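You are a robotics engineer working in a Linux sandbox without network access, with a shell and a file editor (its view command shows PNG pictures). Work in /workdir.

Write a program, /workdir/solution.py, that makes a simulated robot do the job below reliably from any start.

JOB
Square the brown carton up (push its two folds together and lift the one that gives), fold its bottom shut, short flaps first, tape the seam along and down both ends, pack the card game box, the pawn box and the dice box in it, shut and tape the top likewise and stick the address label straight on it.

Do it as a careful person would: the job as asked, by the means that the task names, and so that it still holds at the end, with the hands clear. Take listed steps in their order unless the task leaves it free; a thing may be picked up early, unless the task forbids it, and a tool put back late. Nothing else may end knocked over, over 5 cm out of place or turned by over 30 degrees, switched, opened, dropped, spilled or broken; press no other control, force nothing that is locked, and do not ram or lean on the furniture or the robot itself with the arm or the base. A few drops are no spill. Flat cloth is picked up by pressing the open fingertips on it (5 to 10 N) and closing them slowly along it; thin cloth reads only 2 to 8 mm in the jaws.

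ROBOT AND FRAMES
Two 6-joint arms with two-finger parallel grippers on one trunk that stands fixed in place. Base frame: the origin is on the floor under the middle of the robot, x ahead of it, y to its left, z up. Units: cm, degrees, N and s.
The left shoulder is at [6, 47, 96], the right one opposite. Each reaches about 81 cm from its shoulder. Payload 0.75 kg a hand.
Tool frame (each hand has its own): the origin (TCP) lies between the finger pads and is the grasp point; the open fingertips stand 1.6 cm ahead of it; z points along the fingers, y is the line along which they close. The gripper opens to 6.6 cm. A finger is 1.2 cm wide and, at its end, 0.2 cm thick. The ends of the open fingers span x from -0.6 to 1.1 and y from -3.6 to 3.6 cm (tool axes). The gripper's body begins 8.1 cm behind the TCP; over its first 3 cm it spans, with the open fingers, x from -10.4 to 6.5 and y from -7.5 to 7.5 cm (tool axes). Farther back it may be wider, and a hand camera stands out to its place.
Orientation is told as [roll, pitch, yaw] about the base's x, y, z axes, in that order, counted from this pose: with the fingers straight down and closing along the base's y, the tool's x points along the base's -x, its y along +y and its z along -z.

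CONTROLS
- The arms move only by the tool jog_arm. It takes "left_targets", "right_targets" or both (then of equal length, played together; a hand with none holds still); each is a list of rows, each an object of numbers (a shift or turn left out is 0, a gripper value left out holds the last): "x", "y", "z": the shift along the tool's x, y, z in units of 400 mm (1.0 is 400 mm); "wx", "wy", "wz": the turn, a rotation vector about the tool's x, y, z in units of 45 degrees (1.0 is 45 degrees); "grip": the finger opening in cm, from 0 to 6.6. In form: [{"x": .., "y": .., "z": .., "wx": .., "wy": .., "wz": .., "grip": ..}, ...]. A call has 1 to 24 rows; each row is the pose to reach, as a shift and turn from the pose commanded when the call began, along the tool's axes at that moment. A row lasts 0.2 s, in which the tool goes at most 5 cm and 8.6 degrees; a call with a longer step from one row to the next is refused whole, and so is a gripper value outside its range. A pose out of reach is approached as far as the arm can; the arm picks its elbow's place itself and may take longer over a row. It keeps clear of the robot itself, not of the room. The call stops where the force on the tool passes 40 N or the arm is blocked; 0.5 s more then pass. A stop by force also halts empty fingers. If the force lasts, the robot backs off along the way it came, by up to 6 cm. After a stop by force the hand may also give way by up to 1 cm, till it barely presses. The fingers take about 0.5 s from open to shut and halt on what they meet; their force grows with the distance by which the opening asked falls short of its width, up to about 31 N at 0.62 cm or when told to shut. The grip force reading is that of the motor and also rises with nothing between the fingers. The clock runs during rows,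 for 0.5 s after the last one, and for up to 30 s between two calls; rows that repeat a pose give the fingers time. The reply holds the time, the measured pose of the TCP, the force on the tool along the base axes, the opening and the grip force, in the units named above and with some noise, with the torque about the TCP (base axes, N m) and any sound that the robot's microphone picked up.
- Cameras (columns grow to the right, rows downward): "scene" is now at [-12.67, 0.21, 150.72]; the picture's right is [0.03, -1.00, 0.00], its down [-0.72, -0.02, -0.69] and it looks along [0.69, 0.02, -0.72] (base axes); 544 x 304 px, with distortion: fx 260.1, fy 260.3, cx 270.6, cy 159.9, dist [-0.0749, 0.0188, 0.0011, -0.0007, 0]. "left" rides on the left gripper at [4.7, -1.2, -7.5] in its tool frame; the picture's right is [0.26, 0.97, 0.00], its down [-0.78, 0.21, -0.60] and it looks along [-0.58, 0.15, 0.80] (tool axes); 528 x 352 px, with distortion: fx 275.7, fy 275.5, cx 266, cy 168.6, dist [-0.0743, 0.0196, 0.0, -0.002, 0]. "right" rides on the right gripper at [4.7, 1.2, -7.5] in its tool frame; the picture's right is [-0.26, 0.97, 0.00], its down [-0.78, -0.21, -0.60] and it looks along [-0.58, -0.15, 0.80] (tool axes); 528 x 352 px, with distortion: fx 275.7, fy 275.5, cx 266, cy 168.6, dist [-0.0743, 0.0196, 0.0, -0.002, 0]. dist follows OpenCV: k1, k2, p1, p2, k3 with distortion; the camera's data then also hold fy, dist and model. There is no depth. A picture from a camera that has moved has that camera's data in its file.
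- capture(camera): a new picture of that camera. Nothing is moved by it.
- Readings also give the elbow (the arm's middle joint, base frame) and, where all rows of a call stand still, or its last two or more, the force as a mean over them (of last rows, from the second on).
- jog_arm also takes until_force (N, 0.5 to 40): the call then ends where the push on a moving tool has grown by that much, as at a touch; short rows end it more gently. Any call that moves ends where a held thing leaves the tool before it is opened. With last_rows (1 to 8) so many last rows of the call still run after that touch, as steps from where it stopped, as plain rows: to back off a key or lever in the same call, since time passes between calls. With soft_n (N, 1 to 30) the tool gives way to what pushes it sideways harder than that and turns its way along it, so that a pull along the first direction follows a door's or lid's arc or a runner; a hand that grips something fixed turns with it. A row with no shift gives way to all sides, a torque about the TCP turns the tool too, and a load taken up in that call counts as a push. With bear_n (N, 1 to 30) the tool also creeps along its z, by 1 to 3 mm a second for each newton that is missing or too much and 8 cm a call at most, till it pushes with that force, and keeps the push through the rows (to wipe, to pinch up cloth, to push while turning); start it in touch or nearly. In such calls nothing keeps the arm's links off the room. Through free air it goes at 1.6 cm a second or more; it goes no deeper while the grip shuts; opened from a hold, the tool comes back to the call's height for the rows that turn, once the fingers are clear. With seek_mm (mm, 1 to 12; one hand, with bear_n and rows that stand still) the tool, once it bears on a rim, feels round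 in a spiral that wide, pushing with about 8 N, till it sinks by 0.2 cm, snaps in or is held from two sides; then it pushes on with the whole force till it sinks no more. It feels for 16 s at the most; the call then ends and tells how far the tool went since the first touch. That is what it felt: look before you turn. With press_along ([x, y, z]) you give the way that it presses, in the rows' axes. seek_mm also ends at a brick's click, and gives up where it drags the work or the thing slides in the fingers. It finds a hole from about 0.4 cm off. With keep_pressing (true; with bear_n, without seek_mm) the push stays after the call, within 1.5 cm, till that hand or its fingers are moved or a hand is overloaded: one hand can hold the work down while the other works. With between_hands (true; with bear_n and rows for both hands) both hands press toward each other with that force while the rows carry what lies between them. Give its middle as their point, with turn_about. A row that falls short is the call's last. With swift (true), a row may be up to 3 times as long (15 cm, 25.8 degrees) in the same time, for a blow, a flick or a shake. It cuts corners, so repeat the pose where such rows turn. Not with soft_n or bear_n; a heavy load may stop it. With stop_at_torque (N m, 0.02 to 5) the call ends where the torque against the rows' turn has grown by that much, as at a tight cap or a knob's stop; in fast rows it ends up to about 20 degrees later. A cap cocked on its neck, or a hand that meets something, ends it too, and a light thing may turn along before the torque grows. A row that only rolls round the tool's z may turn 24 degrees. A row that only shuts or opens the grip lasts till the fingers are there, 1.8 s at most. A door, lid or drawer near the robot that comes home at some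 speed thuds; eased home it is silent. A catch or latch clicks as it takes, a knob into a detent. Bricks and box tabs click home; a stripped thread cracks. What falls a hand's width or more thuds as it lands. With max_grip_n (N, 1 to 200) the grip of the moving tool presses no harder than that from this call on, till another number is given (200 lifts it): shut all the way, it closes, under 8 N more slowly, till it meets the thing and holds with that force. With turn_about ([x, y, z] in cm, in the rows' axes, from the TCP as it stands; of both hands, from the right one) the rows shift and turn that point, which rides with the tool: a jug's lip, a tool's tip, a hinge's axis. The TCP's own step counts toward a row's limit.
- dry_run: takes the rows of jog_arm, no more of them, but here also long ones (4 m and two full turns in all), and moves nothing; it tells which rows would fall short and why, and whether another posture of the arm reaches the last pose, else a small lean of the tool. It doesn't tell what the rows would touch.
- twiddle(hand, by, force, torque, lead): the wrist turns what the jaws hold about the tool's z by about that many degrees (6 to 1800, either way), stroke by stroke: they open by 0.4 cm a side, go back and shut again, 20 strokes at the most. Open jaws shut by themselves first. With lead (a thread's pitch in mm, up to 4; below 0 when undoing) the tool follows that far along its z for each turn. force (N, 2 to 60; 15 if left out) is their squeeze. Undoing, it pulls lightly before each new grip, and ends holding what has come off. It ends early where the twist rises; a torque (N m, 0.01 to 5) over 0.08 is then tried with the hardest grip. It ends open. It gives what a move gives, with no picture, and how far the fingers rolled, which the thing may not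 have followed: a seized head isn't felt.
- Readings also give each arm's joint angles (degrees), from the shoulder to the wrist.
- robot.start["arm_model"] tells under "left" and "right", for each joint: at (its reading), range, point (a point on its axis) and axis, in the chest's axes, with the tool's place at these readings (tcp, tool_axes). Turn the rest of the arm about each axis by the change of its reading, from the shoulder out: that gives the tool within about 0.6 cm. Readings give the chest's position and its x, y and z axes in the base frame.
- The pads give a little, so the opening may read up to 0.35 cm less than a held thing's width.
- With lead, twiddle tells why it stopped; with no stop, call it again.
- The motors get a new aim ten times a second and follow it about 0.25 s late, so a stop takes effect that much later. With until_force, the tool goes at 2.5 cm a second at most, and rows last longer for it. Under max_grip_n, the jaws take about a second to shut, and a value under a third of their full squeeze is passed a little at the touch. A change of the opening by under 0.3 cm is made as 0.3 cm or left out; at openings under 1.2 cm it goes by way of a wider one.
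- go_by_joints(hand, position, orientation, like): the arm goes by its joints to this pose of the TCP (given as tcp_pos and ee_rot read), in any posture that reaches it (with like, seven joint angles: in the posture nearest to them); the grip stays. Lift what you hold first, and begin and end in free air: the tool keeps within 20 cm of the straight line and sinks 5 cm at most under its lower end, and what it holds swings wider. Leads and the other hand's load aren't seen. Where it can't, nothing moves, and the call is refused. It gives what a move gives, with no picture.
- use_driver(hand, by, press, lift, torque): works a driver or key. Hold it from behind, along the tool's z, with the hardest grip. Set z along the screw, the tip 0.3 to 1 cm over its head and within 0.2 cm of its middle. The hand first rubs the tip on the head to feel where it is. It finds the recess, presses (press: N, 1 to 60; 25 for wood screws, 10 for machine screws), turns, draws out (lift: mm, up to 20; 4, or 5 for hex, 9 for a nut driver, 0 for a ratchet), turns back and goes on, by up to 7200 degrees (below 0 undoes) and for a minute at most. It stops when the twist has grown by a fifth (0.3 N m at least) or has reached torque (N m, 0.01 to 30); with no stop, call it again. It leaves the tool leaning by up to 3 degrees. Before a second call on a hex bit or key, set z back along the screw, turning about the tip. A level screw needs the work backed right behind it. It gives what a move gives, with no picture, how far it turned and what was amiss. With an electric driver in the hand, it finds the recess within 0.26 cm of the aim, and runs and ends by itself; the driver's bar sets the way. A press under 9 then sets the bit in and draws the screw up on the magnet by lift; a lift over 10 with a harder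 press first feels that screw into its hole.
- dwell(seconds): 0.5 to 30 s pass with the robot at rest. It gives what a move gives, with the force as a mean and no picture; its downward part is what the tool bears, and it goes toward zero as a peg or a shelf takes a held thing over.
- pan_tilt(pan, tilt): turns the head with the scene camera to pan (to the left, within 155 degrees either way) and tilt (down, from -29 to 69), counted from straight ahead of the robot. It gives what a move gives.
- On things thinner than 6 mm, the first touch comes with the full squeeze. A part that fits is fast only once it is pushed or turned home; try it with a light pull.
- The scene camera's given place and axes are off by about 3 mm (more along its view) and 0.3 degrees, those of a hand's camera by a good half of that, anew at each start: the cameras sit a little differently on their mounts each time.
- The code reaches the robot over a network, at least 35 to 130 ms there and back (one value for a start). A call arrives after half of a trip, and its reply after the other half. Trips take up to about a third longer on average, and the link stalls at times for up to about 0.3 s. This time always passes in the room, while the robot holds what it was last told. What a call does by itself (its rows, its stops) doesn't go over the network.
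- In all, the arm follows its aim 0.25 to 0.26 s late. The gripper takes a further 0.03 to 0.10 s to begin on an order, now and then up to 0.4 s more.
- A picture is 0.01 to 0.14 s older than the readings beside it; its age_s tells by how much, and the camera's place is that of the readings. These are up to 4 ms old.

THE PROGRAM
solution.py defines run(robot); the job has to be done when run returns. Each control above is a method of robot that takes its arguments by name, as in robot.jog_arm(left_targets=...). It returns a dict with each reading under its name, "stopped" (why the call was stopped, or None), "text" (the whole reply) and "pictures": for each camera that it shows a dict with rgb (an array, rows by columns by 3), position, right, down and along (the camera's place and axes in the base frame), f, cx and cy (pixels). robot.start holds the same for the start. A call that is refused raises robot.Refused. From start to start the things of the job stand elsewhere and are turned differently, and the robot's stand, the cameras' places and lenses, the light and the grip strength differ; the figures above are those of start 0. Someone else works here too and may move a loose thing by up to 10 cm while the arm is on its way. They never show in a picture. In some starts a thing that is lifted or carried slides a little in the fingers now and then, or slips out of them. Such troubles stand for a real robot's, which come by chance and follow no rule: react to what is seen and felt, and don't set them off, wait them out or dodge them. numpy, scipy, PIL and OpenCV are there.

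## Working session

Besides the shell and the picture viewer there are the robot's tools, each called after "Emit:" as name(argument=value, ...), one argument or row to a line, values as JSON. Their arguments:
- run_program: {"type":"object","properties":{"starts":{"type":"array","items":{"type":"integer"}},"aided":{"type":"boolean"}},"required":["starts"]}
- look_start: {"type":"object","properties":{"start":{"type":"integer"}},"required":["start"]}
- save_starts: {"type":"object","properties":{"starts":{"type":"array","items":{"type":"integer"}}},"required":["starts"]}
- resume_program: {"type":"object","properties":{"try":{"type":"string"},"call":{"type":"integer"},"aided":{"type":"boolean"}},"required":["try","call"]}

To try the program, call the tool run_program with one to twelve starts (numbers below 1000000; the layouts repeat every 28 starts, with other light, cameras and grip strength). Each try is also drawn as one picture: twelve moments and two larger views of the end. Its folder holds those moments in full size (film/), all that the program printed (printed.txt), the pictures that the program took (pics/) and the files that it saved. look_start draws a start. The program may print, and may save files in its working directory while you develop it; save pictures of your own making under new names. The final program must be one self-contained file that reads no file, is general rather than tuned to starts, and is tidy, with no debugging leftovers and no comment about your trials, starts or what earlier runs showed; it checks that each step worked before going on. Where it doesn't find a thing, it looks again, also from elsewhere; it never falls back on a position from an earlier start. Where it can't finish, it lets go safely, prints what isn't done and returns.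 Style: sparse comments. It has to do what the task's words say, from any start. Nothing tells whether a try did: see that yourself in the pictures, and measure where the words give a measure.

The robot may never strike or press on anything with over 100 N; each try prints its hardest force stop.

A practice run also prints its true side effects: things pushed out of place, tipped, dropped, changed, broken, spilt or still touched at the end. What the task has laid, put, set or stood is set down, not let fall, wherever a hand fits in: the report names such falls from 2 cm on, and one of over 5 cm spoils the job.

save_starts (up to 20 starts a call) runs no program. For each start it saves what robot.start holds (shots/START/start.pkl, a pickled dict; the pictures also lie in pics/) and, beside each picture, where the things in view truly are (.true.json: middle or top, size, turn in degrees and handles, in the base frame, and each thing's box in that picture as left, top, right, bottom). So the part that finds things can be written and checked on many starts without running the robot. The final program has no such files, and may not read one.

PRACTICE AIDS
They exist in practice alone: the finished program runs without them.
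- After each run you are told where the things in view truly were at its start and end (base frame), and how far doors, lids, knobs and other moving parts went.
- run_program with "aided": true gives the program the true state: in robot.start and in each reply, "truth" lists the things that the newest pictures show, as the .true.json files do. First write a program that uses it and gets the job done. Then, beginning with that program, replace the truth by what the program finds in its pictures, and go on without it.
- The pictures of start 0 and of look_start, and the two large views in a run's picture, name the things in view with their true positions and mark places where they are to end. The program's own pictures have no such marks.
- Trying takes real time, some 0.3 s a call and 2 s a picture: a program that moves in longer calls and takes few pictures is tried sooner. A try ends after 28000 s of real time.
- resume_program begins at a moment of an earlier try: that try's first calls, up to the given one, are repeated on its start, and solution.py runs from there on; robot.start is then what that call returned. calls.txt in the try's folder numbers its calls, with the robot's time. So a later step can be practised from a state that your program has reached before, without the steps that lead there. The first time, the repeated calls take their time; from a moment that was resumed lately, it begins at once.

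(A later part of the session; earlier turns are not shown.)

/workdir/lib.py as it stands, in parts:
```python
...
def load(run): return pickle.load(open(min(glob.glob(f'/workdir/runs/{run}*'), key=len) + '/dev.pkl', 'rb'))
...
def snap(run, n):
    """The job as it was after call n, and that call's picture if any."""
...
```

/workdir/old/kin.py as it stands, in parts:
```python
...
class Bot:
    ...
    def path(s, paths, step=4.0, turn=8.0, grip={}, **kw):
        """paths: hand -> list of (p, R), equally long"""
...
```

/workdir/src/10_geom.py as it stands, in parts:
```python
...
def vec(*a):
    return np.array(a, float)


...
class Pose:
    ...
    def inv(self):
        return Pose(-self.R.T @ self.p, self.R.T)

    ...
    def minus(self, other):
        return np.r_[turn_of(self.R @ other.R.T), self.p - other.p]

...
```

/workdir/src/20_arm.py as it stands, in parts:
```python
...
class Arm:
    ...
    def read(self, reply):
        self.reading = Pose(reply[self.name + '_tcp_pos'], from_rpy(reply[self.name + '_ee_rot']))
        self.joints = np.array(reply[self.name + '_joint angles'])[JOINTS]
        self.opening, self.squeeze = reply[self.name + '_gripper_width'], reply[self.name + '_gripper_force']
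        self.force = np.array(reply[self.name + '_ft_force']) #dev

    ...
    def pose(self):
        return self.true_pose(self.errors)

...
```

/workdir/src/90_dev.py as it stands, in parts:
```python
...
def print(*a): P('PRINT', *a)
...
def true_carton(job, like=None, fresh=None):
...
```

```bash
cd /workdir && cat src/50_station.py
```

```text
BOXES = {'card game box': vec(9.0, 5.6, 2.2), 'pawn box': vec(7.0, 5.2, 3.0), 'dice box': vec(5.8, 4.0, 2.0)}
COLOURS = {'tape gun': 'blue', 'label': 'white', 'card game box': 'green', 'pawn box': 'blue', 'dice box': 'red',
           'carton': 'brown'}
# For each rigid thing: how high its frame lies over the board, and its corners in that frame.
BOUNDS = {'tape gun': (2.9, (-29.5, -1.2, -2.9), (1.2, 11.4, 2.7)), 'label': (7.5, (-5.7, -3.8, -0.05), (5.7, 3.8, 0)),
          **{name: (0, size * (-0.5, -0.5, 0), size * (0.5, 0.5, 1)) for name, size in BOXES.items()}}


def coloured_shape(name):
    """Faces and edge weights of the part of a thing that has its colour: of the gun, the handle and the hub."""
    if name != 'tape gun':
        return box_faces(*BOUNDS[name][1:]), np.full((6, 4), 0.25 if name == 'label' else 0.5)
    hub = [vec(-10.5, 6, 2.6) + 3.7 * np.array([0 * X, *(heading(a + b) for b in (0, 22.5, 45))]) for a in range(0, 360, 45)]
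    return np.vstack([box_faces((-29.5, 2.1, -1.6), (-16.5, 4.6, 1.6)), hub]), np.array([[0.5] * 4] * 6 + [[0, 1, 1, 0]] * 8)


class Station(Body):
    """Finds the things on the board and keeps track of them."""

    def look(self, arm, slack=0.7, learn=True):
        """A picture of this hand's camera, placed by the board's lines where they show."""
        camera = self.picture(arm.name).at(arm.camera_pose())
        found = locate_camera(camera, self.board, slack)
        if found is None:
            return camera
        if learn:
            arm.learn(*found)
        expected = np.diag(np.repeat([0.6 * slack, 0.3 * slack], 3) ** 2)
        change = expected @ np.linalg.solve(expected + found[1], found[0].minus(arm.camera_pose()))
        return camera.at(arm.camera_pose().nudged(change))

    def park(self, *arms):
        for arm in arms:
            pose = Pose((24, 52 * arm.side, 108), DOWN)
            if np.linalg.norm(pose.p - arm.goal.p) > 2:
                self.reach(arm, pose)

    def views(self, arms):
        """Pictures of the board, from the head and then from the hands that are free to move."""
        self.park(*arms)
        yield self.picture('scene')
        yield self.picture('scene')
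        for arm in arms:
            for y in (28, 8) if arm is self.left else (-42, -18):
                self.reach(arm, Pose((30, y, 112), DOWN), grip=6.6)
                yield self.look(arm)
            self.park(arm)

    def get_bearings(self):
        for arm in self.arms:
            self.jump(arm, arm.solve(Pose((30, 38 * arm.side, 108), DOWN), arm.joints)[0])
        self.park(*self.arms)
        for pan, tilt in ((-12, 50), (0, 45), (-25, 55)):
            self.take(self.robot.pan_tilt(pan=pan, tilt=tilt))
            self.backdrop = self.picture('scene')
            self.board = find_board(self.backdrop)
            if self.board:
                break
        else:
            raise Failed('the packing board was not found')
        self.things['leaflet'] = Block(self.board, (24, -60, 0), (60, 60, 26))
        views = {self.right: [((40, -42, 100), (0, 20, 0)), ((45, -30, 97), (20, 0, 90)), ((40, -18, 99), (10, -5, -50))],
                 self.left: [((36, 22, 100), (-10, 20, 0)), ((45, 22, 99), (-5, 0, -90)), ((40, 16, 99), (-25, 0, 40))]}
        for k in range(3):
            self.drive({arm: [Pose(poses[k][0], from_rpy(poses[k][1]))] for arm, poses in views.items()}, spin=40)
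            for arm in views:
                self.look(arm, slack=(3, 1.5, 1.5)[k])
        for arm in views:
            if np.sqrt(np.diag(arm.doubt)[:6]).max() > 1.5:
                raise Failed(f'the {arm.name} camera could not be placed on the board')

    def hidden(self, camera):
        """The pixels that the robot may cover."""
        solids = []
        for arm in self.arms:
            if camera.name == arm.name:
                solids += [arm.pose @ finger_points(arm.opening, side, 0.15) for side in (-1, 1)]
            elif camera.name == 'scene':
                points, radii = arm.hull(arm.joints + arm.errors[:6])
                solids += [arm.pose @ HAND, *(arm.pose @ finger_points(arm.opening, side, 0.5) for side in (-1, 1))]
                solids += [middle + 5 * np.vstack([camera.pose.R.T, -camera.pose.R.T]) for middle in points[radii > 0]]
        return camera.covered(solids)

    def sight(self, camera, name):
        mat = self.board @ (np.random.default_rng(0).uniform(-1, 1, (3000, 3)) * (*MAT, 0))
        colours = np.nan_to_num(camera.sample(mat))
        colours = colours[(saturation(colours) < 0.3) & (colours.min(1) > 40)]
        grey = np.median(colours, 0) if len(colours) > 20 else np.full(3, 110.0)
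        evidence = likeness(camera, COLOURS[name], grey)
        if name == 'carton' and camera.name == 'scene':
            # Wood is brown too, so beside the mat only what has changed counts.
            change = cv2.GaussianBlur(np.log((camera.image + 10) / (self.backdrop.image + 10)), (0, 0), 0.7)
            change = np.linalg.norm(change - np.median(change, (0, 1)), axis=-1)
            wood = likeness(self.backdrop, 'brown', grey) > -0.5
            wood &= ~camera.covered([Block(self.board, (-MAT[0], -MAT[1], 0), (*MAT, 0)).points()])
            evidence[wood] = np.minimum(evidence, np.clip(4 * change - 0.8, -0.5, 0.5))[wood]
        if name == 'carton' and 'tape gun' in self.things:
            evidence[camera.covered([Block(self.things['tape gun'].pose, (-16, 0, -2.9), (-5, 12, 2.7)).points()])] *= 0.1
        if name == 'pawn box' and 'tape gun' in self.things:
            parts = np.split(self.things['tape gun'].pose @ coloured_shape('tape gun')[0].reshape(-1, 3), [24])
            evidence[cv2.dilate(camera.covered(parts).astype(np.uint8), np.ones((5, 5))) > 0] = -1
        return Sight(camera, evidence, self.hidden(camera))

    def note(self, name, pose):
        self.things[name] = Block(pose, *BOUNDS[name][1:])
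        if name == 'label':
            self.things['feeder'] = Block(pose, (-3.4, -6, -7.5), (8.6, 6, 0))

    def locate(self, camera, name, near=None):
        """The pose of a thing that lies level, near a given one or anywhere on the board; None if it doesn't show."""
        sight, (faces, weights) = self.sight(camera, name), coloured_shape(name)
        if near:
            faces, weights, z = faces[:6], weights[:6], near.p[2]
            groups = [[(*near.p[:2], near.yaw + yaw) for yaw in (range(-90, 90, 15) if name in BOXES else [0])]]
        else:
            middle, z = faces[:6].mean((0, 1)), TABLE + BOUNDS[name][0]
            groups = [[(*(p - turn(Z * yaw) @ middle)[:2], yaw) for yaw in range(-90, 270 if name == 'tape gun' else 90, 15)]
                      for p in sight.patches(self.board, z + middle[2], np.ptp(faces[:6], axis=(0, 1))[:2].mean())]
        fits = [flat_pose(*search(lambda x: sight.score(flat_pose(*x, z) @ faces, weights), guesses, vec(0.7, 0.7, 7)), z)
                for guesses in groups]
        if name == 'label' and not near:
            # Unlike a patch of sun, the label has the black front of its feeder under it.
            fits = [pose for pose in fits if camera.sample(pose @ np.linspace((-3.4, -3, -5), (-3.4, 3, -5), 9)).mean() < 55]
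        pose = max(fits, key=lambda pose: sight.quality(pose @ faces), default=None)
        self.seen = (sight.quality(pose @ faces), sight, (pose @ faces, weights)) if pose else (0, sight, None) #dev
        return pose if pose and sight.quality(pose @ faces) > (0.45 if near else 0.8 if name == 'label' else 0.65) else None

    def find(self, name, arms=None, camera=None):
        """Looks whether the thing is still where it was, and else for its new place."""
        was = self.things[name].pose if name in self.things else None
        for camera in itertools.chain([camera] if camera else [], self.views(self.arms if arms is None else arms)):
            pose = was and self.locate(camera, name, was)
            if pose and np.linalg.norm(pose.p - was.p) < 1.2:
                return
            pose = self.locate(camera, name)
            TP(self, name, pose) #dev
            if pose:
                return self.note(name, pose)
        raise Failed(f'the {name} was not found')

    def lookout(self, arm, target, then):
        """Brings the hand to where its camera has the target in full view, if it can, turned as for the poses to come."""
        for way, after in ((0, then), (0, []), (60, []), (-60, []), (180, [])):
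            upright = turn(Z * way) @ aim(-Z, then[0].R[:, 1])
            poses = [tip(target, upright @ turn(-Y * tilt), arm.eye @ (distance * Z))
                     for tilt in (10, 0, -15, 25) for distance in (22, 27)]
            costs = [self.effort(arm, [pose, *after[:1]]) + arm.best_track([pose, *after])[1] / 2 + k
                     for k, pose in enumerate(poses)]
            if min(costs) < np.inf:
                break
        self.reach(arm, poses[np.argmin(costs)], after, grip=6.6)

    def confirm(self, arm, name, close=False):
        """The exact pose of a thing that this hand's camera has to see about where it was."""
        was, middle = self.things[name].pose, coloured_shape(name)[0][:6].mean((0, 1))
        pose = self.locate(self.picture(arm.name).at(arm.camera_pose()) if close else self.look(arm), name, was)
        TP(self, name, pose) #dev
        if pose:
            self.note(name, pose)
        slack = 2 if not close else 0.8 if name in BOXES else 1.1
        if not pose or np.linalg.norm(pose @ middle - was @ middle) > slack or abs(pose.minus(was)[2]) > 10 * slack:
            raise Failed(f'the {name} has moved')
        return pose

    def expect(self, carton, *maybe):
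        """Notes how the carton should be now, and how else it may be if the step has failed."""
        self.carton, self.maybe, self.things['carton'] = carton, maybe, carton.block()
        return carton

    def locate_carton(self, camera, like, sides=()):
        """Score and state of a carton that lies or stands as the given one does; fits the flaps of these sides."""
        sight, flaps = self.sight(camera, 'carton'), like.flaps.copy()
        frame, steps = like.pose if like.upright else like.base, vec(1, 1, 4, 5)
        play = 2.4 if like.sealed or min(flaps[:2]) > 55 else 65
        expected = vec(*frame.p[:2], frame.yaw, like.angle)

        def made(x):
            if like.upright:
                return Carton.standing(*x[:3], np.clip(x[3], 90 - play, 90 + play), flaps, like.sealed)
            return Carton.lying(flat_pose(*x[:3]), np.clip(x[3], 2, 135))

        def score(x):
            surprise = np.r_[5 * np.tanh((x - expected) / steps / 3), 7 * np.tanh((flaps - like.flaps) / 20)]
            return sight.score(*made(x).shape()) - surprise @ surprise

        def flap_score(side, angle):
            flaps[side] = angle
            return score(x)

        x = search(score, expected + np.array(list(itertools.product((-1.2, 0, 1.2), repeat=4))) * steps, steps)
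        if sight.quality(made(x).shape()[0]) < 0.75 or np.abs((x - expected) / steps).max() > 2:
            angles = {like.angle, 90 - play * 0.6, 90 + play * 0.6} if like.upright else (4, 30, 55, 80)
            guesses = [(*(self.board @ vec(a, b, 0))[:2], frame.yaw + yaw, angle) for a in range(-16, 13, 4)
                       for b in range(-20, 25, 4) for yaw in range(-45, 46, 15) for angle in angles]
            x = max(x, search(score, guesses, 2 * steps), key=score)
        for side in 2 * sides:
            flaps[side] = max(range(-9, 112 if side in ENDS else 91, 3), key=lambda angle: flap_score(side, angle))
            x = climb(score, x, steps / 2)
        self.seen = sight.quality(made(x).shape()[0]), sight, made(x).shape() #dev
        return (score(x), made(x)) if sight.quality(made(x).shape()[0]) > 0.5 else (-np.inf, None)

    def see_carton(self, sides=(), arms=None):
        self.things['carton'] = self.carton.block()
        for camera in self.views(self.arms if arms is None else arms):
            fits = [self.locate_carton(camera, like, sides) for like in (self.carton, *self.maybe)]
            carton = max(fits, key=lambda fit: fit[0])[1]
            if self.maybe: P('  scores', [round(f[0], 0) for f in fits]); self.locate_carton(camera, carton or self.carton) #dev
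            carton = TS(self, carton, carton or self.carton, sides) #dev
            if carton:
                return self.expect(carton)
        raise Failed('the carton was not found')

    def shows_inside(self, name):
        """Whether the right hand's camera sees this box in the open carton; glare may hide it from one place."""
        arm, top = self.right, self.carton.rim.shifted(FLAP * Z)
        for eye in ((-5, 0, 15), (3, 3, 15)):
            poses = [top @ Pose(R=turn(Z * way)) @ tip(eye, pointing(0, 112), arm.eye.p) for way in (0, 180)]
            self.reach(arm, min(poses, key=lambda pose: self.effort(arm, [pose])), grip=6.6)
            camera = self.picture(arm.name).at(arm.camera_pose())
            inside = camera.covered([Block(self.carton.pose, (-10, -7.5, 0), (10, 7.5, 0)).points()])
            inside &= (camera.image.max(-1) > 45) & ~self.hidden(camera)
            count = (self.sight(camera, name).coarse[inside] > (-0.9 if COLOURS[name] == 'green' else 0)).sum()
            P('  inside', count); INSIDE(self) #dev
            if count > 300:
                return True
        return False

    def fallen_in(self, name):
        """Looks for a box that has left the hand, and tells whether it is in the carton."""
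        if self.shows_inside(name):
            return True
        self.find(name)
        if self.carton.block().distance(self.things[name].pose.p + Z) < 0:
            del self.things[name]
        return name not in self.things

    def watch_carton(self, sides=(), slack=1.2):
        """Looks at the carton past the hands, which stay where they are; it has to be about as expected."""
        seen = self.locate_carton(self.picture('scene'), self.carton, sides)[1]
        seen = TS(self, seen, self.carton, sides) #dev
        miss = (seen or self.carton).pose.minus(self.carton.pose)
        if np.linalg.norm(miss[3:]) > slack or abs(miss[2]) > 5 * slack:
            raise Failed('the carton has moved')
        return seen or self.carton

    def survey(self):
        self.get_bearings()
        camera = next(self.views(self.arms))
        for name in BOUNDS:
            self.find(name, camera=camera)
        self.gun_home = self.things['tape gun'].pose
        self.expect(Carton.lying(self.board, 2))
        self.see_carton()

    def spot(self, azimuth, y=-14):
        """Where the carton can stand, turned this way, nearest to where the hands work best."""
        others = [block.points(4) for name, block in self.things.items() if name in (*BOUNDS, 'feeder')]

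        def cost(pose):
            room = Carton(pose).block().distance(np.vstack([*others, np.zeros(3)])).min()
            overhang = max(0, -10.5 - (self.board.inv() @ pose.p)[0])
            return np.hypot(1.5 * (pose.p[0] - 43), pose.p[1] - y) + 5 * max(0, 2.5 - room) + 5 * overhang

        return min((flat_pose(a, b, azimuth) for a in range(39, 50) for b in range(y - 8, y + 11)), key=cost)
```

```bash
cd /workdir && cat src/20_arm.py
```

```text
JOINTS = [0, 1, 3, 4, 5, 6]
MOST_STRETCH = 59.4
# Degrees by which a joint trails: by friction alone, and per kg m of load by friction and by giving way.
LAG = vec(0.17, 0.27, 0.25, 0.22, 0.18, 0.28)
LOAD_LAG = vec(0.0, 0.8, 0.7, 2.0, 1.0, 1.0)
SAG = vec(3.0, 1.35, 1.35, 4.0, 3.0, 4.0)
STIFFNESS = vec(1.05, 4.6, 4.0, 0.6, 1.1, 0.18)  # N m per degree
MOST_STRAIN = vec(3.0, 0.0, 0.0, 2.0, 1.2, 1.0)
# Joint offsets, then the camera's turn and shift on its mount, then the shift of the arm's foot.
CALIBRATION_SPREAD = np.r_[[2.5] * 6, [0.2] * 3, [0.2] * 3, 0.7, 0.7, 0.15]
# Corners of the gripper's rail, of the housing opposite its camera, and of that camera.
HAND = np.vstack([list(itertools.product(*sides)) for sides in (
    ((-2.5, 2.5), np.linspace(-7.6, 7.6, 7), (-10.3, -7.6)),
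    ((-11.5, -9, -6.5), (-3, 0, 3), (-14, -9.5)),
    ((4.5, 6.4), (-2.5, 0, 2.5), (-9.5, -7.3)))])


def finger_points(opening, side, spare=0.0):
    return np.array([(x * (0.55 + 0.34 * back + spare), side * (opening / 2 + y), 1.6 - back + spare) for x in (-1, 1)
                     for back in (0, 1.3, 2.6, 4.4, 6.6) for y in (0.07 * back - spare, 0.2 + 0.39 * back + spare)])


def hand_points(opening):
    return np.vstack([HAND, finger_points(opening, -1)[1::2], finger_points(opening, 1)[1::2]])


class Arm:
    """Kinematics of one arm, with what pictures of the board have told about its errors."""

    def __init__(self, name, start):
        model, chest = start['arm_model'][name], np.array(start['chest position'], float)
        self.name, self.side = name, 1 if name == 'left' else -1
        self.home = np.array(model['at'])[JOINTS]
        self.limits = np.array(model['range'])[JOINTS]
        self.points = np.array(model['point'])[JOINTS] + chest
        self.axes = np.array([unit(model['axis'][j]) for j in JOINTS])
        self.tool = Pose(model['tcp'] + chest, Rotation.from_matrix(np.array(model['tool_axes']).T).as_matrix())
        self.errors = np.zeros(len(CALIBRATION_SPREAD))
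        self.doubt = np.diag(CALIBRATION_SPREAD ** 2)
        self.trim = np.zeros(6)
        self.read(start)
        self.mount = self.reading.inv() @ Camera(name, start['pictures'][name]).pose
        self.empty()
        self.restart()

    def empty(self):
        """Forgets what the hand held: its name and width, mass and middle, outline, and the way it came."""
        self.held, self.load, self.cargo, self.trail = None, (0.0, np.zeros(3)), np.zeros((0, 3)), []
        self.contact = Z

    def read(self, reply):
        self.reading = Pose(reply[self.name + '_tcp_pos'], from_rpy(reply[self.name + '_ee_rot']))
        self.joints = np.array(reply[self.name + '_joint angles'])[JOINTS]
        self.opening, self.squeeze = reply[self.name + '_gripper_width'], reply[self.name + '_gripper_force']
        self.force = np.array(reply[self.name + '_ft_force']) #dev

    def restart(self, command=None):
        self.command, self.adrift = command or self.reading, command is None
        self.goal, self.goal_joints = self.pose, self.joints + self.errors[:6]
        self.lead, self.push, self.strain = np.zeros(6), np.zeros(3), np.zeros(6)

    def chain(self, q):
        R, t, points, axes = np.eye(3), np.zeros(3), [], []
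        for point, axis, angle in zip(self.points, self.axes, q - self.home):
            points.append(R @ point + t)
            axes.append(R @ axis)
            step = turn(axis * angle)
            t, R = t + R @ (point - step @ point), R @ step
        return Pose(t, R) @ self.tool, np.array(points), np.array(axes)

    @property
    def bounds(self):
        return self.limits.T + self.errors[:6] + [[2], [-2]]

    def stretch(self, pose):
        """The distance from the shoulder to the wrist."""
        return np.linalg.norm(pose @ (-20 * Z) - self.points[1] - self.errors[12:])

    def within_reach(self, pose):
        """The pose, leaned a little toward the shoulder where the arm is too short for it."""
        stretch, point = self.stretch(pose), pose @ self.contact
        if stretch < MOST_STRETCH:
            return pose
        axis = np.cross(pose @ (-20 * Z) - point, self.points[1] - point) / stretch
        return pose.turned(unit(axis) * min(10, np.degrees((stretch - MOST_STRETCH) / np.linalg.norm(axis))), point)

    def solve(self, pose, q, rounds=30, free_wrist=False):
        """True joint angles near q for this pose, and how far they miss it."""
        pose = self.within_reach(pose).shifted(-self.errors[12:])
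        low, high = self.bounds + free_wrist * np.outer([-999, 999], [0, 0, 0, 1, 1, 1])
        for _ in range(rounds):
            now, points, axes = self.chain(q)
            miss = np.r_[pose.p - now.p, 20 * cv2.Rodrigues(pose.R @ now.R.T)[0].ravel()]
            if np.linalg.norm(miss) < 0.01:
                break
            J = np.vstack([np.cross(axes, now.p - points).T, 20 * axes.T])
            step = np.degrees(J.T @ np.linalg.solve(J @ J.T + 0.3 * np.eye(6), miss))
            q = np.clip(q + step / max(1, np.abs(step).max() / 20), low, high)
        return q, np.linalg.norm(miss)

    def postures(self, pose):
        """The joint angles for this pose with the wrist bent either way."""
        if self.stretch(pose) > MOST_STRETCH + 4:
            return []
        wrist = pose @ (-20 * Z) - self.points[1]
        seed = vec(-self.side * np.degrees(np.arctan2(wrist[1], wrist[0])), 10, 90, 0, 60, 0)
        q, miss = self.solve(pose, seed, rounds=80, free_wrist=True)
        both = [wrap(q), wrap(q * [1, 1, 1, 1, -1, 1] + [0, 0, 0, 180, 0, 180])]
        return [q for q, miss in (self.solve(pose, q) for q in both) if miss < 0.3]

    def follow(self, q, poses):
        """Joint angles along straight legs through the poses; None if out of reach or if the wrist would whirl."""
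        track = [q]
        for a, b in zip(poses, poses[1:]):
            gap = b.minus(a)
            count = int(max(np.linalg.norm(gap[:3]) / 8, np.linalg.norm(gap[3:]) / 3)) + 1
            for i in range(count):
                q, miss = self.solve(a.toward(b, (i + 1) / count), q)
                if miss > 0.5 or np.abs(q - track[-1]).max() > 25:
                    return None
                track.append(q)
        return np.array(track)

    def best_track(self, poses):
        """The easiest way through the poses from any posture, with its cost."""
        tracks = [t for t in (self.follow(q, poses) for q in self.postures(poses[0])) if t is not None]
        costs = [np.abs(np.diff(t, axis=0)).max(initial=0) + np.abs(t[0] - self.goal_joints).max() / 20
                 + np.maximum(15 - np.minimum(t - self.bounds[0], self.bounds[1] - t), 0).max() for t in tracks]
        strained = 5 * max(0, max(map(self.stretch, poses)) - 57)
        return (tracks[np.argmin(costs)], min(costs) + strained) if tracks else (None, np.inf)

    def easiest(self, ways):
        return min(ways, key=lambda poses: self.best_track(poses)[1])

    def either_way(self, poses):
        """These poses or the same with the hand rolled half round."""
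        return self.easiest([poses, [pose @ Pose(R=turn(180 * Z)) for pose in poses]])

    def hull(self, q):
        """Balls that cover the arm, the hand and what it holds: middles and radii."""
        tool, points, _ = self.chain(q)
        wrist = tool @ (-20 * Z)
        links = np.vstack([np.linspace(points[1], points[2], 5), np.linspace(points[2], wrist, 9),
                           np.linspace(wrist, tool @ (-13 * Z), 3)])
        hand = tool @ np.vstack([hand_points(self.opening), self.cargo])
        return np.vstack([links, hand]) + self.errors[12:], np.r_[[3.8] * len(links), [0] * len(hand)]

    def true_pose(self, errors):
        change = self.chain(self.joints + errors[:6])[0].minus(self.chain(self.joints)[0])
        return self.reading.nudged(change).shifted(errors[12:])

    @property
    def pose(self):
        return self.true_pose(self.errors)

    @property
    def eye(self):
        return self.mount.nudged(self.errors[6:12])

    def camera_pose(self, errors=None):
        errors = self.errors if errors is None else errors
        return self.true_pose(errors) @ self.mount.nudged(errors[6:12])

    def learn(self, seen, spread):
        """Kalman update with a camera pose measured on the board."""
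        noise = spread + np.diag(np.repeat([0.15, 0.08], 3) ** 2)
        errors = self.errors.copy()
        for _ in range(2):
            guess = self.camera_pose(errors)
            H = np.array([self.camera_pose(errors + 0.1 * e).minus(guess) * 10 for e in np.eye(len(errors))]).T
            gain = self.doubt @ H.T @ np.linalg.inv(H @ self.doubt @ H.T + noise)
            errors = self.errors + gain @ (seen.minus(guess) + H @ (errors - self.errors))
        change = errors - self.errors
        self.errors, self.doubt = errors, self.doubt - gain @ H @ self.doubt
        self.goal_joints = self.goal_joints + change[:6]
        self.goal = self.chain(self.goal_joints)[0].shifted(errors[12:])

    def levers(self, q):
        tool, points, axes = self.chain(q)
        return np.cross(axes, tool @ self.contact - points) / 100

    def torques(self, q):
        """What the weight of the arm and its load puts on each joint (kg m)."""
        tool, points, axes = self.chain(q)
        masses = ((0.8, 0.35 * points[1] + 0.65 * points[2], 2), (0.75, (points[2] + tool @ (-20 * Z)) / 2, 3),
                  (0.8, tool @ (-11 * Z), 6), (self.load[0], tool @ self.load[1], 6))
        return sum(mass * np.cross(axes, at - points)[:, 2] * (np.arange(6) < joints) for mass, at, joints in masses) / -100

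    def needed_strain(self):
        """How far to lead the soft joints so that they stop giving way to the present load."""
        miss = self.goal_joints - self.joints - self.errors[:6]
        return np.clip(self.strain + 0.8 * miss, -MOST_STRAIN, MOST_STRAIN)

    def plan(self, poses, push, strain, ramp):
        """For each pose the push (N), the joint angles, the side of their friction, and the pose to command."""
        q, lead, steps = self.goal_joints, self.lead, []
        efforts = np.linspace(np.r_[self.push, self.strain], np.r_[push, strain], ramp + 1)
        for k, pose in enumerate(poses):
            push, strain = np.split(efforts[min(k + 1, ramp)], [3])
            after, miss = self.solve(pose, q)
            if miss > 1.5:
                raise Failed(f'the {self.name} hand cannot reach {np.round(pose.p)}')
            torques = self.torques(after)
            q, lead = after, np.clip(lead + 6 * (after - q), -1, 1)
            ahead = lead * (LAG + LOAD_LAG * np.abs(torques)) - SAG * torques + self.trim
            ahead = ahead + self.levers(q) @ push / STIFFNESS + strain
            steps.append((pose, push, strain, q, lead, self.chain(q - self.errors[:6] + ahead)[0]))
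        return steps

    def row(self, command, grip):
        local = self.command.inv() @ command
        values = np.r_[local.p / 40, turn_of(local.R) / 45]
        row = dict(zip(('x', 'y', 'z', 'wx', 'wy', 'wz'), map(float, values)))
        return row if grip is None else dict(row, grip=float(grip))


def short_steps(plans):
    """Splits the steps whose commands lie farther apart than a row may go."""
    short, last = {arm: [] for arm in plans}, {arm: arm.command for arm in plans}
    for steps in zip(*plans.values()):
        gaps = [step[-1].minus(last[arm]) for arm, step in zip(plans, steps)]
        count = int(max(max(np.linalg.norm(g[:3]) / 8.4, np.linalg.norm(g[3:]) / 4.8) for g in gaps)) + 1
        for arm, step in zip(plans, steps):
            short[arm] += [(*step[:-1], last[arm].toward(step[-1], (i + 1) / count)) for i in range(count)]
            last[arm] = step[-1]
    return short


def spare_room(room, wanted):
    """How much more room than wanted there is all along a track; near a cramped end, less will do."""
    rise = 0.3 * np.arange(len(room)) - 0.5
    return (room - np.minimum(wanted, np.minimum(room[0] + rise, room[-1] + rise[::-1]))).min()


class Body:
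    """Both arms and the cameras, moved along paths of true poses."""

    def __init__(self, robot):
        self.robot = robot
        self.left, self.right = Arm('left', robot.start), Arm('right', robot.start)
        self.arms, self.sounds = (self.left, self.right), ''
        self.things = {'table': Block(Pose(), (0, -99, 0), (150, 99, TABLE)),
                       'stand': Block(Pose(), (-40, -60, 0), (21, 60, 83.5))}

    def take(self, reply):
        for arm in self.arms:
            arm.read(reply)
            if reply['stopped']:
                arm.restart()
        self.sounds += str(reply.get('heard') or '')
        return reply

    def heard(self, sound):
        """Whether this sound has come since the last time of asking."""
        found, self.sounds = sound in self.sounds, self.sounds.replace(sound, '')
        return found

    def drive(self, paths, speed=15.0, grip=None, push=None, firm=False, spin=32.0, **options):
        """Plays {arm: poses} together at this speed (cm/s), each hand pushing with the force given for it."""
        fine, ramp = {arm: [arm.goal] for arm in paths}, 0
        pushes = {arm: np.zeros(3) if push is None else push.get(arm, np.zeros(3)) for arm in paths}
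        change = max(np.linalg.norm(pushes[arm] - arm.push) for arm in paths)
        for k in range(max(map(len, paths.values()))):
            legs = {arm: (fine[arm][-1], poses[min(k, len(poses) - 1)]) for arm, poses in paths.items()}
            gaps = [b.minus(a) for a, b in legs.values()]
            count = max(max(np.linalg.norm(g[3:]) / speed, np.linalg.norm(g[:3]) / spin) for g in gaps)
            count = max(1, int(np.ceil(max(count / 0.2, 0 if k else change / 2.5) - 1e-6)))
            ramp = ramp or count
            for arm, (a, b) in legs.items():
                fine[arm] += [a.toward(b, (i + 1) / count) for i in range(count)]
        plans = {arm: arm.plan(poses[1:], pushes[arm], arm.needed_strain() * firm, ramp) for arm, poses in fine.items()}
        self.play(plans, grip if isinstance(grip, dict) else dict.fromkeys(paths, grip), options)

    def play(self, plans, grips, options):
        losses = 0
        while any(plans.values()):
            plans = short_steps(plans)
            rows = {arm.name + '_targets': [arm.row(step[-1], grips.get(arm)) for step in steps[:24]]
                    for arm, steps in plans.items()}
            stopped = self.take(self.robot.jog_arm(**rows, **options))['stopped']
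            # A pad that comes off the card also counts as a thing lost, so the opening decides.
            row = stopped and re.search(r'row (\d+)', stopped)
            done = int(row[1]) - 1 if row else 0 if stopped else 24
            for arm, steps in plans.items():
                arm.trail += [step[3] for step in steps[:done:4]]
                if not stopped:
                    arm.goal, arm.push, arm.strain, arm.goal_joints, arm.lead, arm.command = steps[:24][-1]
            self.check_holds()
            losses += bool(stopped)
            if stopped and ('left the tool' not in stopped or losses > 5):
                raise Failed(stopped)
            plans = {arm: steps[done:] for arm, steps in plans.items()}

    def move(self, arm, *poses, **options):
        self.drive({arm: poses}, **options)

    def glide(self, arm, *stops):
        """Moves gently through these joint angles."""
        stops = [arm.goal_joints, *stops]
        track = np.vstack([np.linspace(a, b, int(np.abs(b - a).max() / 24) + 2)[1:] for a, b in zip(stops, stops[1:])])
        self.move(arm, *(arm.chain(q)[0].shifted(arm.errors[12:]) for q in track), spin=41)

    def settle(self, *arms, within=0.2, tries=2):
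        """Trims the command until the readings are at the goal; for free air only."""
        for _ in range(tries):
            misses = {arm: arm.goal.minus(arm.pose) for arm in arms}
            off = [arm for arm, m in misses.items() if np.linalg.norm(m * np.repeat([0.2, 1], 3)) > within]
            if not off:
                return
            for arm in off:
                miss = arm.goal_joints - arm.joints - arm.errors[:6]
                miss[np.abs(miss) < 0.12] = 0
                arm.trim = np.clip(arm.trim + 0.7 * miss * (np.abs(arm.lead) == 1), -1.5, 1.5)
                arm.lead = np.where(miss == 0, arm.lead, np.sign(miss))
            self.drive({arm: [arm.goal] for arm in off})

    def grip(self, arm, opening, force=200):
        rows = {arm.name + '_targets': [arm.row(arm.command, opening)] * 2}
        self.take(self.robot.jog_arm(**rows, max_grip_n=force))

    def lower(self, arm, name, pose):
        """Lowers the open fingers around a thing."""
        self.move(arm, pose, speed=5)
        if arm.pose.p[2] > pose.p[2] + 0.9:
            raise Failed(f'a finger has landed on the {name}')

    def seize(self, arm, name, least, most, force=200):
        """Shuts the fingers on a thing, which has to keep them so far apart."""
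        self.grip(arm, 0, force)
        S(arm) #dev
        if not least <= arm.opening <= most:
            raise Failed(f'the fingers missed the {name}')
        arm.held, arm.trail = (name, least), [arm.goal_joints]

    def release(self, arm, opening):
        arm.empty()
        self.grip(arm, opening)

    def check_holds(self):
        for arm in self.arms:
            if arm.held and arm.opening < 0.8 * arm.held[1]:
                name = arm.held[0]
                arm.empty()
                raise Failed(f'the {name} slipped out of the fingers')

    def let_go(self):
        """Takes back what the hands carry, opens them and draws them clear."""
        paths = {}
        for arm in self.arms:
            with contextlib.suppress(Failed):
                for q in arm.trail[::-1] if arm.held else ():
                    self.jump(arm, q)
            arm.empty()
            back = Z if arm.goal.R[2, 2] < -0.85 else unit(0.3 * Z - arm.goal.R[:, 2])
            paths[arm], q = [arm.goal] * 3, arm.goal_joints
            for distance in range(2, 25, 2):
                if self.room(arm, [q])[0] > (3 if distance > 10 else 9):
                    break
                q, miss = arm.solve(arm.goal.shifted(distance * back), q)
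                paths[arm] += [arm.goal.shifted(distance * back)] * int(miss < 1)
        with contextlib.suppress(Failed):
            self.drive(paths, speed=8, grip=6.6, max_grip_n=200)

    def room(self, arm, track, ignore=()):
        """For each set of joint angles, the least distance between this arm and anything else."""
        other = self.left if arm is self.right else self.right
        others, reach = other.hull(other.goal_joints)
        blocks = [block for name, block in self.things.items() if name not in ignore]
        return np.array([min((cdist(points, others) - reach - radii[:, None]).min() - 1,
                             *((block.distance(points) - radii).min() for block in blocks))
                         for points, radii in map(arm.hull, track)])

    def effort(self, arm, poses, *touched):
        """How awkward and how cramped it is for this arm to follow the poses."""
        track, cost = arm.best_track(poses)
        if track is None:
            return cost
        room = self.room(arm, track, ('table', *touched))
        return cost + 8 * max(0, 2.5 - room.min()) + 6 * np.mean(np.maximum(0, 3.5 - room) ** 2)

    def jump(self, arm, q, splits=3):
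        """Goes by the joints, which also makes the commanded pose known."""
        aimed = np.clip(q - arm.errors[:6] - SAG * arm.torques(q), *(arm.limits + [0.5, -0.5]).T)
        command = arm.chain(aimed)[0]
        try:
            reply = self.robot.go_by_joints(hand=arm.name, position=command.p.tolist(),
                                            orientation=to_rpy(command.R).tolist(), like=np.insert(aimed, 2, 0).tolist())
        except self.robot.Refused as refusal:
            if not splits:
                raise Failed(f'the {arm.name} arm would not move: {refusal}')
            self.jump(arm, (arm.goal_joints + q) / 2, splits - 1)
            return self.jump(arm, q, splits - 1)
        stopped = self.take(reply)['stopped']
        arm.restart(None if stopped else command)
        arm.trim, arm.trail = np.zeros(6), arm.trail + [arm.goal_joints]
        self.check_holds()
        if stopped:
            raise Failed(f'the {arm.name} arm was stopped: {stopped}')

    def travel(self, arm, goal):
        """Goes to these joint angles, over and around what is in the way."""
        start, chance = arm.goal_joints, np.random.default_rng(0)
        up, out = vec(0, -12, 0, 0, 0, 0), vec(-15, 0, 0, 0, 0, 0)
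        routes = [[]] + [[start + a * up + c * out, goal + b * up + c * out]
                         for c in (0, 1, 3) for a, b in ((1, 1), (2, 2), (3, 3), (1, 3), (3, 1))]
        routes += [[start + up, (start + goal) / 2 + 2 * up + chance.normal(0, 30, 6), goal + up] for _ in range(30)]
        best = (-np.inf, None, None)
        for route in routes:
            stops = [start, *np.clip(np.reshape(route, (-1, 6)), *arm.bounds), goal]
            legs = [np.linspace(a, b, int(np.abs(b - a) @ (1, 1, 0.8, 0.4, 0.4, 0.2) / 4) + 2)
                    for a, b in zip(stops, stops[1:])]
            room = self.room(arm, np.vstack(legs))
            best = max(best, (spare_room(room, 3.5), room, stops), key=lambda choice: choice[0])
            if best[0] > 0:
                break
        _, room, stops = best
        if spare_room(room, 1.3) < -0.3:
            raise Failed(f'the {arm.name} arm found no free way')
        for q in stops[1:]:
            self.jump(arm, q)

    def reach(self, arm, pose, then=(), **options):
        """Goes through free air to the pose, in a posture from which the further poses can be followed."""
        track, _ = arm.best_track([pose, *then])
        if track is None:
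            raise Failed(f'the {arm.name} arm has no posture for the work at {np.round(pose.p)}')
        arm.opening = max(arm.opening, options.get('grip', 0))
        straight = arm.follow(arm.goal_joints, [arm.goal, pose])
        direct = straight is not None and np.abs(straight[-1] - track[0]).max() < 20 and not arm.adrift
        if direct:
            direct = spare_room(self.room(arm, straight), 2.5) > 0 and np.abs(np.diff(straight, axis=0)).max() < 16
        if not direct:
            self.travel(arm, track[0])
        self.move(arm, pose, **{'speed': 20, 'spin': 40, **options})

    def picture(self, name):
        return Camera(name, self.robot.capture(camera=name)['pictures'][name])
```

```bash
cd /workdir && cat lib.py | head -60; cat pic; cat exp/full.py; python3 - <<'E'
from lib import *
d=load('083_start45')
L=d['log']
print(type(L), len(L), type(L[60]))
print(L[60].keys() if hasattr(L[60],'keys') else [type(x) for x in L[60]])
E
```

```text
# offline access to the library: from lib import *
import glob, pickle, os, functools
exec(''.join(open(f).read() for f in sorted(glob.glob('/workdir/src/[1-9]*.py'))))
del print
@functools.lru_cache(4)
def load(run): return pickle.load(open(min(glob.glob(f'/workdir/runs/{run}*'), key=len) + '/dev.pkl', 'rb'))
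class SPY: n = 0; truth = {}; fresh = {}
def snap(run, n):
    """The job as it was after call n, and that call's picture if any."""
    old = load(run)
    j = Job.__new__(Job); j.__dict__.update(unpack(pickle.loads(old['snaps'][n]))); j.arms = (j.left, j.right)
    for a in j.arms: a.__dict__.setdefault('cargo', np.zeros((0, 3)))
    j.__dict__.setdefault('things', {})
    if old.get('backdrop'): j.backdrop = unpack(old['backdrop'])
    else:
        src = old if 5 in old['pics'] else load('007'); c = Camera(*src['pics'][min(src['pics'])]); j.backdrop = c
    SPY.truth = {}; SPY.n = n
    for e in old['log']:
        if e['n'] <= n: SPY.truth.update(e['truth']); SPY.fresh = e['truth']
    cam = None
    if n in old['pics']:
        cam = Camera(*old['pics'][n]); cam = cam.at(cam.pose if cam.name == 'scene' else getattr(j, cam.name).camera_pose())
    return j, cam
def flush(): print('\n'.join(re.sub(r' +', ' ', l) for l in LINES)); LINES.clear()
def dsnap(n, call=None):
    old = pickle.load(open(f'/workdir/tmp/dry{n}/dev.pkl', 'rb')); j = Job.__new__(Job); j.__dict__.update(unpack(pickle.loads(old['snaps'][call or max(old['snaps'])]))); j.arms = (j.left, j.right); return j
#!/usr/bin/env python3
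"""pic cols scale run:call ..."""
import sys; sys.path.insert(0, '/workdir')
from lib import *
cols, k = int(sys.argv[1]), float(sys.argv[2]); tiles = []
for a in sys.argv[3:]:
    if ':' in a: run, a = a.split(':')
    pics = load(run)['pics']; n = min(pics, key=lambda m: abs(m - int(a) - 0.1)); c, p = pics[n]; im = np.zeros((352, 544, 3), np.uint8); r = np.asarray(p['rgb'], np.uint8); im[:r.shape[0], :r.shape[1]] = r
    im = cv2.resize(im, None, fx=k, fy=k, interpolation=cv2.INTER_CUBIC if k > 1 else cv2.INTER_AREA); cv2.putText(im, f'{run} {n} {c}', (3, 14), 0, 0.5, (255, 255, 0), 1); tiles.append(im)
sheet(tiles, cols)
HELP = False; PATIENCE = 10
def experiment(j):
    for name, stage in j.stages().items(): stage()
    P('ALL DONE')
<class 'list'> 142 <class 'dict'>
dict_keys(['stopped', 'taken', 'n', 'call', 'kw', 'truth', 'fn'])
```

```bash
cd /workdir && cat > tmp/a.py <<'E'
import sys
from lib import *
run=sys.argv[1]; a,b=int(sys.argv[2]),int(sys.argv[3])
d=load(run)
for e in d['log']:
    if a<=e['n']<=b and e['call']!='capture':
        j,_=snap(run,e['n'])
        c=true_carton()
        s=f"{e['n']} C {np.round(c.pose.p,1)} yaw {c.pose.yaw:.0f} th {c.angle:.0f} {np.round(c.flaps)}"
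        for arm in j.arms:
            t=c.pose.inv()@(arm.pose@vec(0,-arm.opening/2,1.6))
            s+=f" | {arm.name[0]} tip {np.round(t,1)} miss {np.round(arm.goal.minus(arm.pose)[3:],1)} F {np.round(arm.force)} st {np.round(arm.strain[[0,3,4]],1)}"
        print(re.sub(' +',' ',s))
E
python3 -c "
import sys; sys.argv=['a','083_start45','58','68']; sys.path.insert(0,'.'); exec(open('tmp/a.py').read())"; python3 -c "
import sys; sys.argv=['a','083_start44','55','70']; sys.path.insert(0,'.'); exec(open('tmp/a.py').read())"; sed -n 1,188p src/90_dev.py | grep -n "def " 
```

```text
9:    def __init__(s, robot, n=0):
12:    def note(s, r):
14:    def snap(s):
18:    def __getattr__(s, name):
19:        def call(**kw):
32:def pack(o):
37:def unpack(o):
47:def P(*a):
49:def print(*a): P('PRINT', *a)
50:def T(*names):
53:def ANG():
57:def Q(*arms):
59:def S(*arms):
63:def run(robot):
66:        def gap_(c):
98:def true_carton(job, like=None, fresh=None):
117:def true_offset(job):
120:def W(job):
123:def CS(c): return f'{np.round(c.pose.p, 1)} yaw {c.pose.yaw:.1f} ' + (f'z {c.pose.R[:, 2]} ' if c.pose.R[2, 2] < 0.9997 else '') + f'th {c.angle:.1f} {np.round(c.flaps)}'
124:def TC(job, look=True):
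129:def true_box(job, name):
131:def true_gun(job):
135:def held_gun(j):
139:    def f(x):
143:def GT(j):
146:def true_pose(j, name):
149:def TP(j, name, pose):
154:def TROUBLE(j):
157:def TS(j, c, like, sides):
165:def draw(seen, size=330, evidence=False):
177:def sheet(tiles, cols=5, name='/workdir/tmp/m.png'):
181:def TR(s, push):
185:def DROP(j, name): pass
186:def INSIDE(j):Traceback (most recent call last):
  File "<string>", line 2, in <module>
    import sys; sys.argv=['a','083_start45','58','68']; sys.path.insert(0,'.'); exec(open('tmp/a.py').read())
                                                                                ~~~~^^^^^^^^^^^^^^^^^^^^^^^^^
  File "<string>", line 8, in <module>
TypeError: true_carton() missing 1 required positional argument: 'job'
Traceback (most recent call last):
  File "<string>", line 2, in <module>
    import sys; sys.argv=['a','083_start44','55','70']; sys.path.insert(0,'.'); exec(open('tmp/a.py').read())
                                                                                ~~~~^^^^^^^^^^^^^^^^^^^^^^^^^
  File "<string>", line 8, in <module>
TypeError: true_carton() missing 1 required positional argument: 'job'
```

```bash
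cd /workdir && sed -i 's/true_carton()/true_carton(j)/' tmp/a.py && sed -n 1,125p src/90_dev.py; export PYTHONPATH=.; python3 tmp/a.py 083_start45 58 68; python3 tmp/a.py 083_start44 55 70
```

```text
import pickle, os, sys, time
np.set_printoptions(linewidth=200, suppress=True, precision=2)


class Spy:
    """Dev only: counts calls, logs replies and snapshots the job before each call."""
    def __init__(s, robot, n=0):
        s.r, s.n, s.job, s.snaps, s.log, s.start, s.Refused, s.truth, s.pics = robot, n, None, {}, [], robot.start, robot.Refused, {}, {}
        s.note(robot.start); s.cases = []
    def note(s, r):
        s.fresh = {t['name']: t for t in r.get('truth', [])}; s.truth.update(s.fresh)
    def snap(s):
        if s.job is not None:
            d = {k: v for k, v in s.job.__dict__.items() if k not in ('robot', 'arms', 'planned') and k != 'seen' and not isinstance(v, Camera)}
            s.snaps[s.n] = pickle.dumps(pack(d))
    def __getattr__(s, name):
        def call(**kw):
            s.snap(); r = getattr(s.r, name)(**kw); s.n += 1; s.note(r)
            e = {k: v for k, v in r.items() if k not in ('pictures', 'text', 'truth')}
            e.update(n=s.n, call=name, kw={k: v for k, v in kw.items() if 'targets' not in k}, truth=dict(s.fresh), fn=[f.name for f in __import__('traceback').extract_stack()[-6:-1]])
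            if r.get('stopped'): P('STOPPED', name, r['stopped'])
            for line in r.get('text', '').split('\n')[:0 if r.get('heard') == 'rip' else 99]:
                if 'sound' in line or 'heard' in line: P('SOUND', line)
            for c, p in r.get('pictures', {}).items(): s.pics[s.n] = (c, p)
            s.log.append(e); s.last = r
            return r
        return call


def pack(o):
    if isinstance(o, dict): return {k: pack(v) for k, v in o.items()}
    if type(o) in (list, tuple): return type(o)(pack(v) for v in o)
    if type(o).__name__ in CLASSES: return {'__class__': type(o).__name__, **pack(o.__dict__)}
    return o
def unpack(o):
    if isinstance(o, dict) and '__class__' in o:
        c = globals()[o['__class__']]; x = c.__new__(c); x.__dict__.update({k: unpack(v) for k, v in o.items() if k != '__class__'}); return x
    if isinstance(o, dict): return {k: unpack(v) for k, v in o.items()}
    if type(o) in (list, tuple): return type(o)(unpack(v) for v in o)
    return o
CLASSES = [k for k, v in list(globals().items()) if isinstance(v, type) and v.__module__ == __name__]
LINES = []
HELP = False
PATIENCE = 99
def P(*a):
    LINES.append(f'[{SPY.n}] ' + ' '.join(str(np.round(x, 2)) if isinstance(x, (np.ndarray, float)) else str(x) for x in a))
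def print(*a): P('PRINT', *a)
def T(*names):
    for k, t in SPY.truth.items():
        if any(n in k for n in names): P('  T' if k in SPY.fresh else '  t(old)', k.replace('brown carton', 'bc'), *[f'{a}={t[a]}' for a in ('centre', 'yaw', 'tilt', 'now', 'axis') if a in t])
def ANG():
    f = {k[13:]: t['now'] for k, t in SPY.fresh.items() if 'now' in t}
    w = [v if 'back' not in k else 180 - v for k, v in f.items() if 'wall' in k]
    P('  wall', round(w[0], 1) if w else None, *[e + ' ' + ' '.join(f"{s[0]}={f[f'{s} {e} flap']:.0f}" for s in ('left', 'right', 'front', 'back') if f'{s} {e} flap' in f) for e in ('bottom', 'top')])
def Q(*arms):
    for a in arms: P(a.name, 'q', a.joints)
def S(*arms):
    for a in arms: P(a.name[0], 'tip', np.round(a.pose @ (1.6 * Z), 1), 'miss', np.round(a.pose.minus(a.goal), 1), 'F', a.force, 'w', a.opening)


def run(robot):
    global SPY, RESUME
    if RESUME and ' ' in RESUME[0]:
        def gap_(c):
            r, n = c.split(':'); e = [e for e in pickle.load(open(f'/workdir/runs/{r}/dev.pkl', 'rb'))['log'] if e['n'] <= int(n) and 'clock' in e][-1]
            return abs(e['clock'] - robot.start['clock'])
        c = min(RESUME[0].split(), key=gap_).split(':'); RESUME = (c[0], int(c[1]))
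    t0 = time.time()
    SPY = Spy(robot, RESUME[1] if RESUME else 0)
    if RESUME:
        old = pickle.load(open(f'/workdir/runs/{RESUME[0]}/dev.pkl', 'rb'))
        job = Job.__new__(Job); job.__dict__.update(unpack(pickle.loads(old['snaps'][RESUME[1]]))); job.robot = SPY; job.__dict__.setdefault('sounds', '')
        for a in (job.left, job.right):
            for k, v in dict(cargo=np.zeros((0, 3)), adrift=False, held=None, trail=[], squeeze=0).items(): a.__dict__.setdefault(k, v)
        job.arms = (job.left, job.right); job.__dict__.setdefault('maybe', ())
        if 'backdrop' in old: job.backdrop = unpack(old['backdrop'])
        SPY.snaps = {k: v for k, v in old['snaps'].items() if k <= RESUME[1]}
        for e in old['log']:
            if e['n'] <= RESUME[1]:
                SPY.truth.update(e['truth']); SPY.log.append(e)
                if sum('brown carton ' in k for k in e['truth']) > 5: SPY.seen = e['truth']
    else:
        job = Job(SPY)
    SPY.job = job
    try:
        experiment(job)
    except Exception:
        import traceback; P(traceback.format_exc())
    SPY.snap()
    pickle.dump(dict(snaps=SPY.snaps, log=SPY.log, pics=SPY.pics, cases=SPY.cases, backdrop=pack(getattr(job, 'backdrop', None))), open('dev.pkl', 'wb'))
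    P('real time', time.time() - t0)
    open('log.txt', 'w').write('\n'.join(LINES) + '\n')


SIDES = ('left', 'right', 'back', 'front')
def true_carton(job, like=None, fresh=None):
    f = {k[13:]: t for k, t in (fresh or SPY.fresh).items() if k.startswith('brown carton ') and 'now' in t}
    old = {k[13:]: t for k, t in SPY.truth.items() if k.startswith('brown carton ') and 'now' in t}
    w = [t['now'] if 'back' not in k else 180 - t['now'] for k, t in [*f.items(), *old.items()] if 'wall' in k]
    c = Carton(Pose(), w[0]); a, b = [], []
    if 'brown carton' in (fresh or SPY.fresh): f['front wall'] = dict((fresh or SPY.fresh)['brown carton'])
    for k, t in f.items():
        side = SIDES.index(k.split()[0])
        if 'wall' in k: m, _, _, n = c.wall(side); a.append(m + 0.2 * n); b.append(t['centre'])
        else:
            h, d, _ = c.flap(side, t['now'], 1 if 'top' in k else -1); a += [h, h + 4 * d]; b += [t['pivot'], t['centre']]
    a, b = np.array(a), np.array(b)
    assert len(a) > 3
    R = Rotation.align_vectors(b - b.mean(0), a - a.mean(0))[0].as_matrix()
    w_ = W(job) @ Pose(b.mean(0) - R @ a.mean(0), R); p, R = w_.p, w_.R
    sx, sz = max(itertools.product((1, -1), (1, -1)), key=lambda s: np.trace(like.pose.R.T @ R @ np.diag([s[0], s[0] * s[1], 3 * s[1]])))
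    names = SIDES[:2][::sx] + SIDES[2:][::sx * sz]
    flaps = [{**old, **f}.get(f"{n} {'top' if sz > 0 else 'bottom'} flap", {}).get('now', np.nan) for n in names]
    return Carton(Pose(p, R @ np.diag([sx, sx * sz, sz])), w[0] if sz > 0 else 180 - w[0], np.where(np.isnan(flaps), like.flaps, flaps), like.sealed)
def true_offset(job):
    t = SPY.truth['packing board']['centre']
    return np.r_[job.board.p[:2] - t[:2], 0]
def W(job):
    t = SPY.truth['packing board']
    return job.board @ flat_pose(*t['centre'][:2], job.board.yaw + wrap(t['yaw'] + 90 - job.board.yaw, 180)).inv()
def CS(c): return f'{np.round(c.pose.p, 1)} yaw {c.pose.yaw:.1f} ' + (f'z {c.pose.R[:, 2]} ' if c.pose.R[2, 2] < 0.9997 else '') + f'th {c.angle:.1f} {np.round(c.flaps)}'
def TC(job, look=True):
    if look: job.picture('scene')Traceback (most recent call last):
  File "/workdir/tmp/a.py", line 2, in <module>
    from lib import *
  File "/workdir/lib.py", line 3, in <module>
    exec(''.join(open(f).read() for f in sorted(glob.glob('/workdir/src/[1-9]*.py'))))
    ~~~~^^^^^^^^^^^^^^^^^^^^^^^^^^^^^^^^^^^^^^^^^^^^^^^^^^^^^^^^^^^^^^^^^^^^^^^^^^^^^^
  File "<string>", line 8, in <module>
ModuleNotFoundError: No module named 'cv2'
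Traceback (most recent call last):
  File "/workdir/tmp/a.py", line 2, in <module>
    from lib import *
  File "/workdir/lib.py", line 3, in <module>
    exec(''.join(open(f).read() for f in sorted(glob.glob('/workdir/src/[1-9]*.py'))))
    ~~~~^^^^^^^^^^^^^^^^^^^^^^^^^^^^^^^^^^^^^^^^^^^^^^^^^^^^^^^^^^^^^^^^^^^^^^^^^^^^^^
  File "<string>", line 8, in <module>
ModuleNotFoundError: No module named 'cv2'
```

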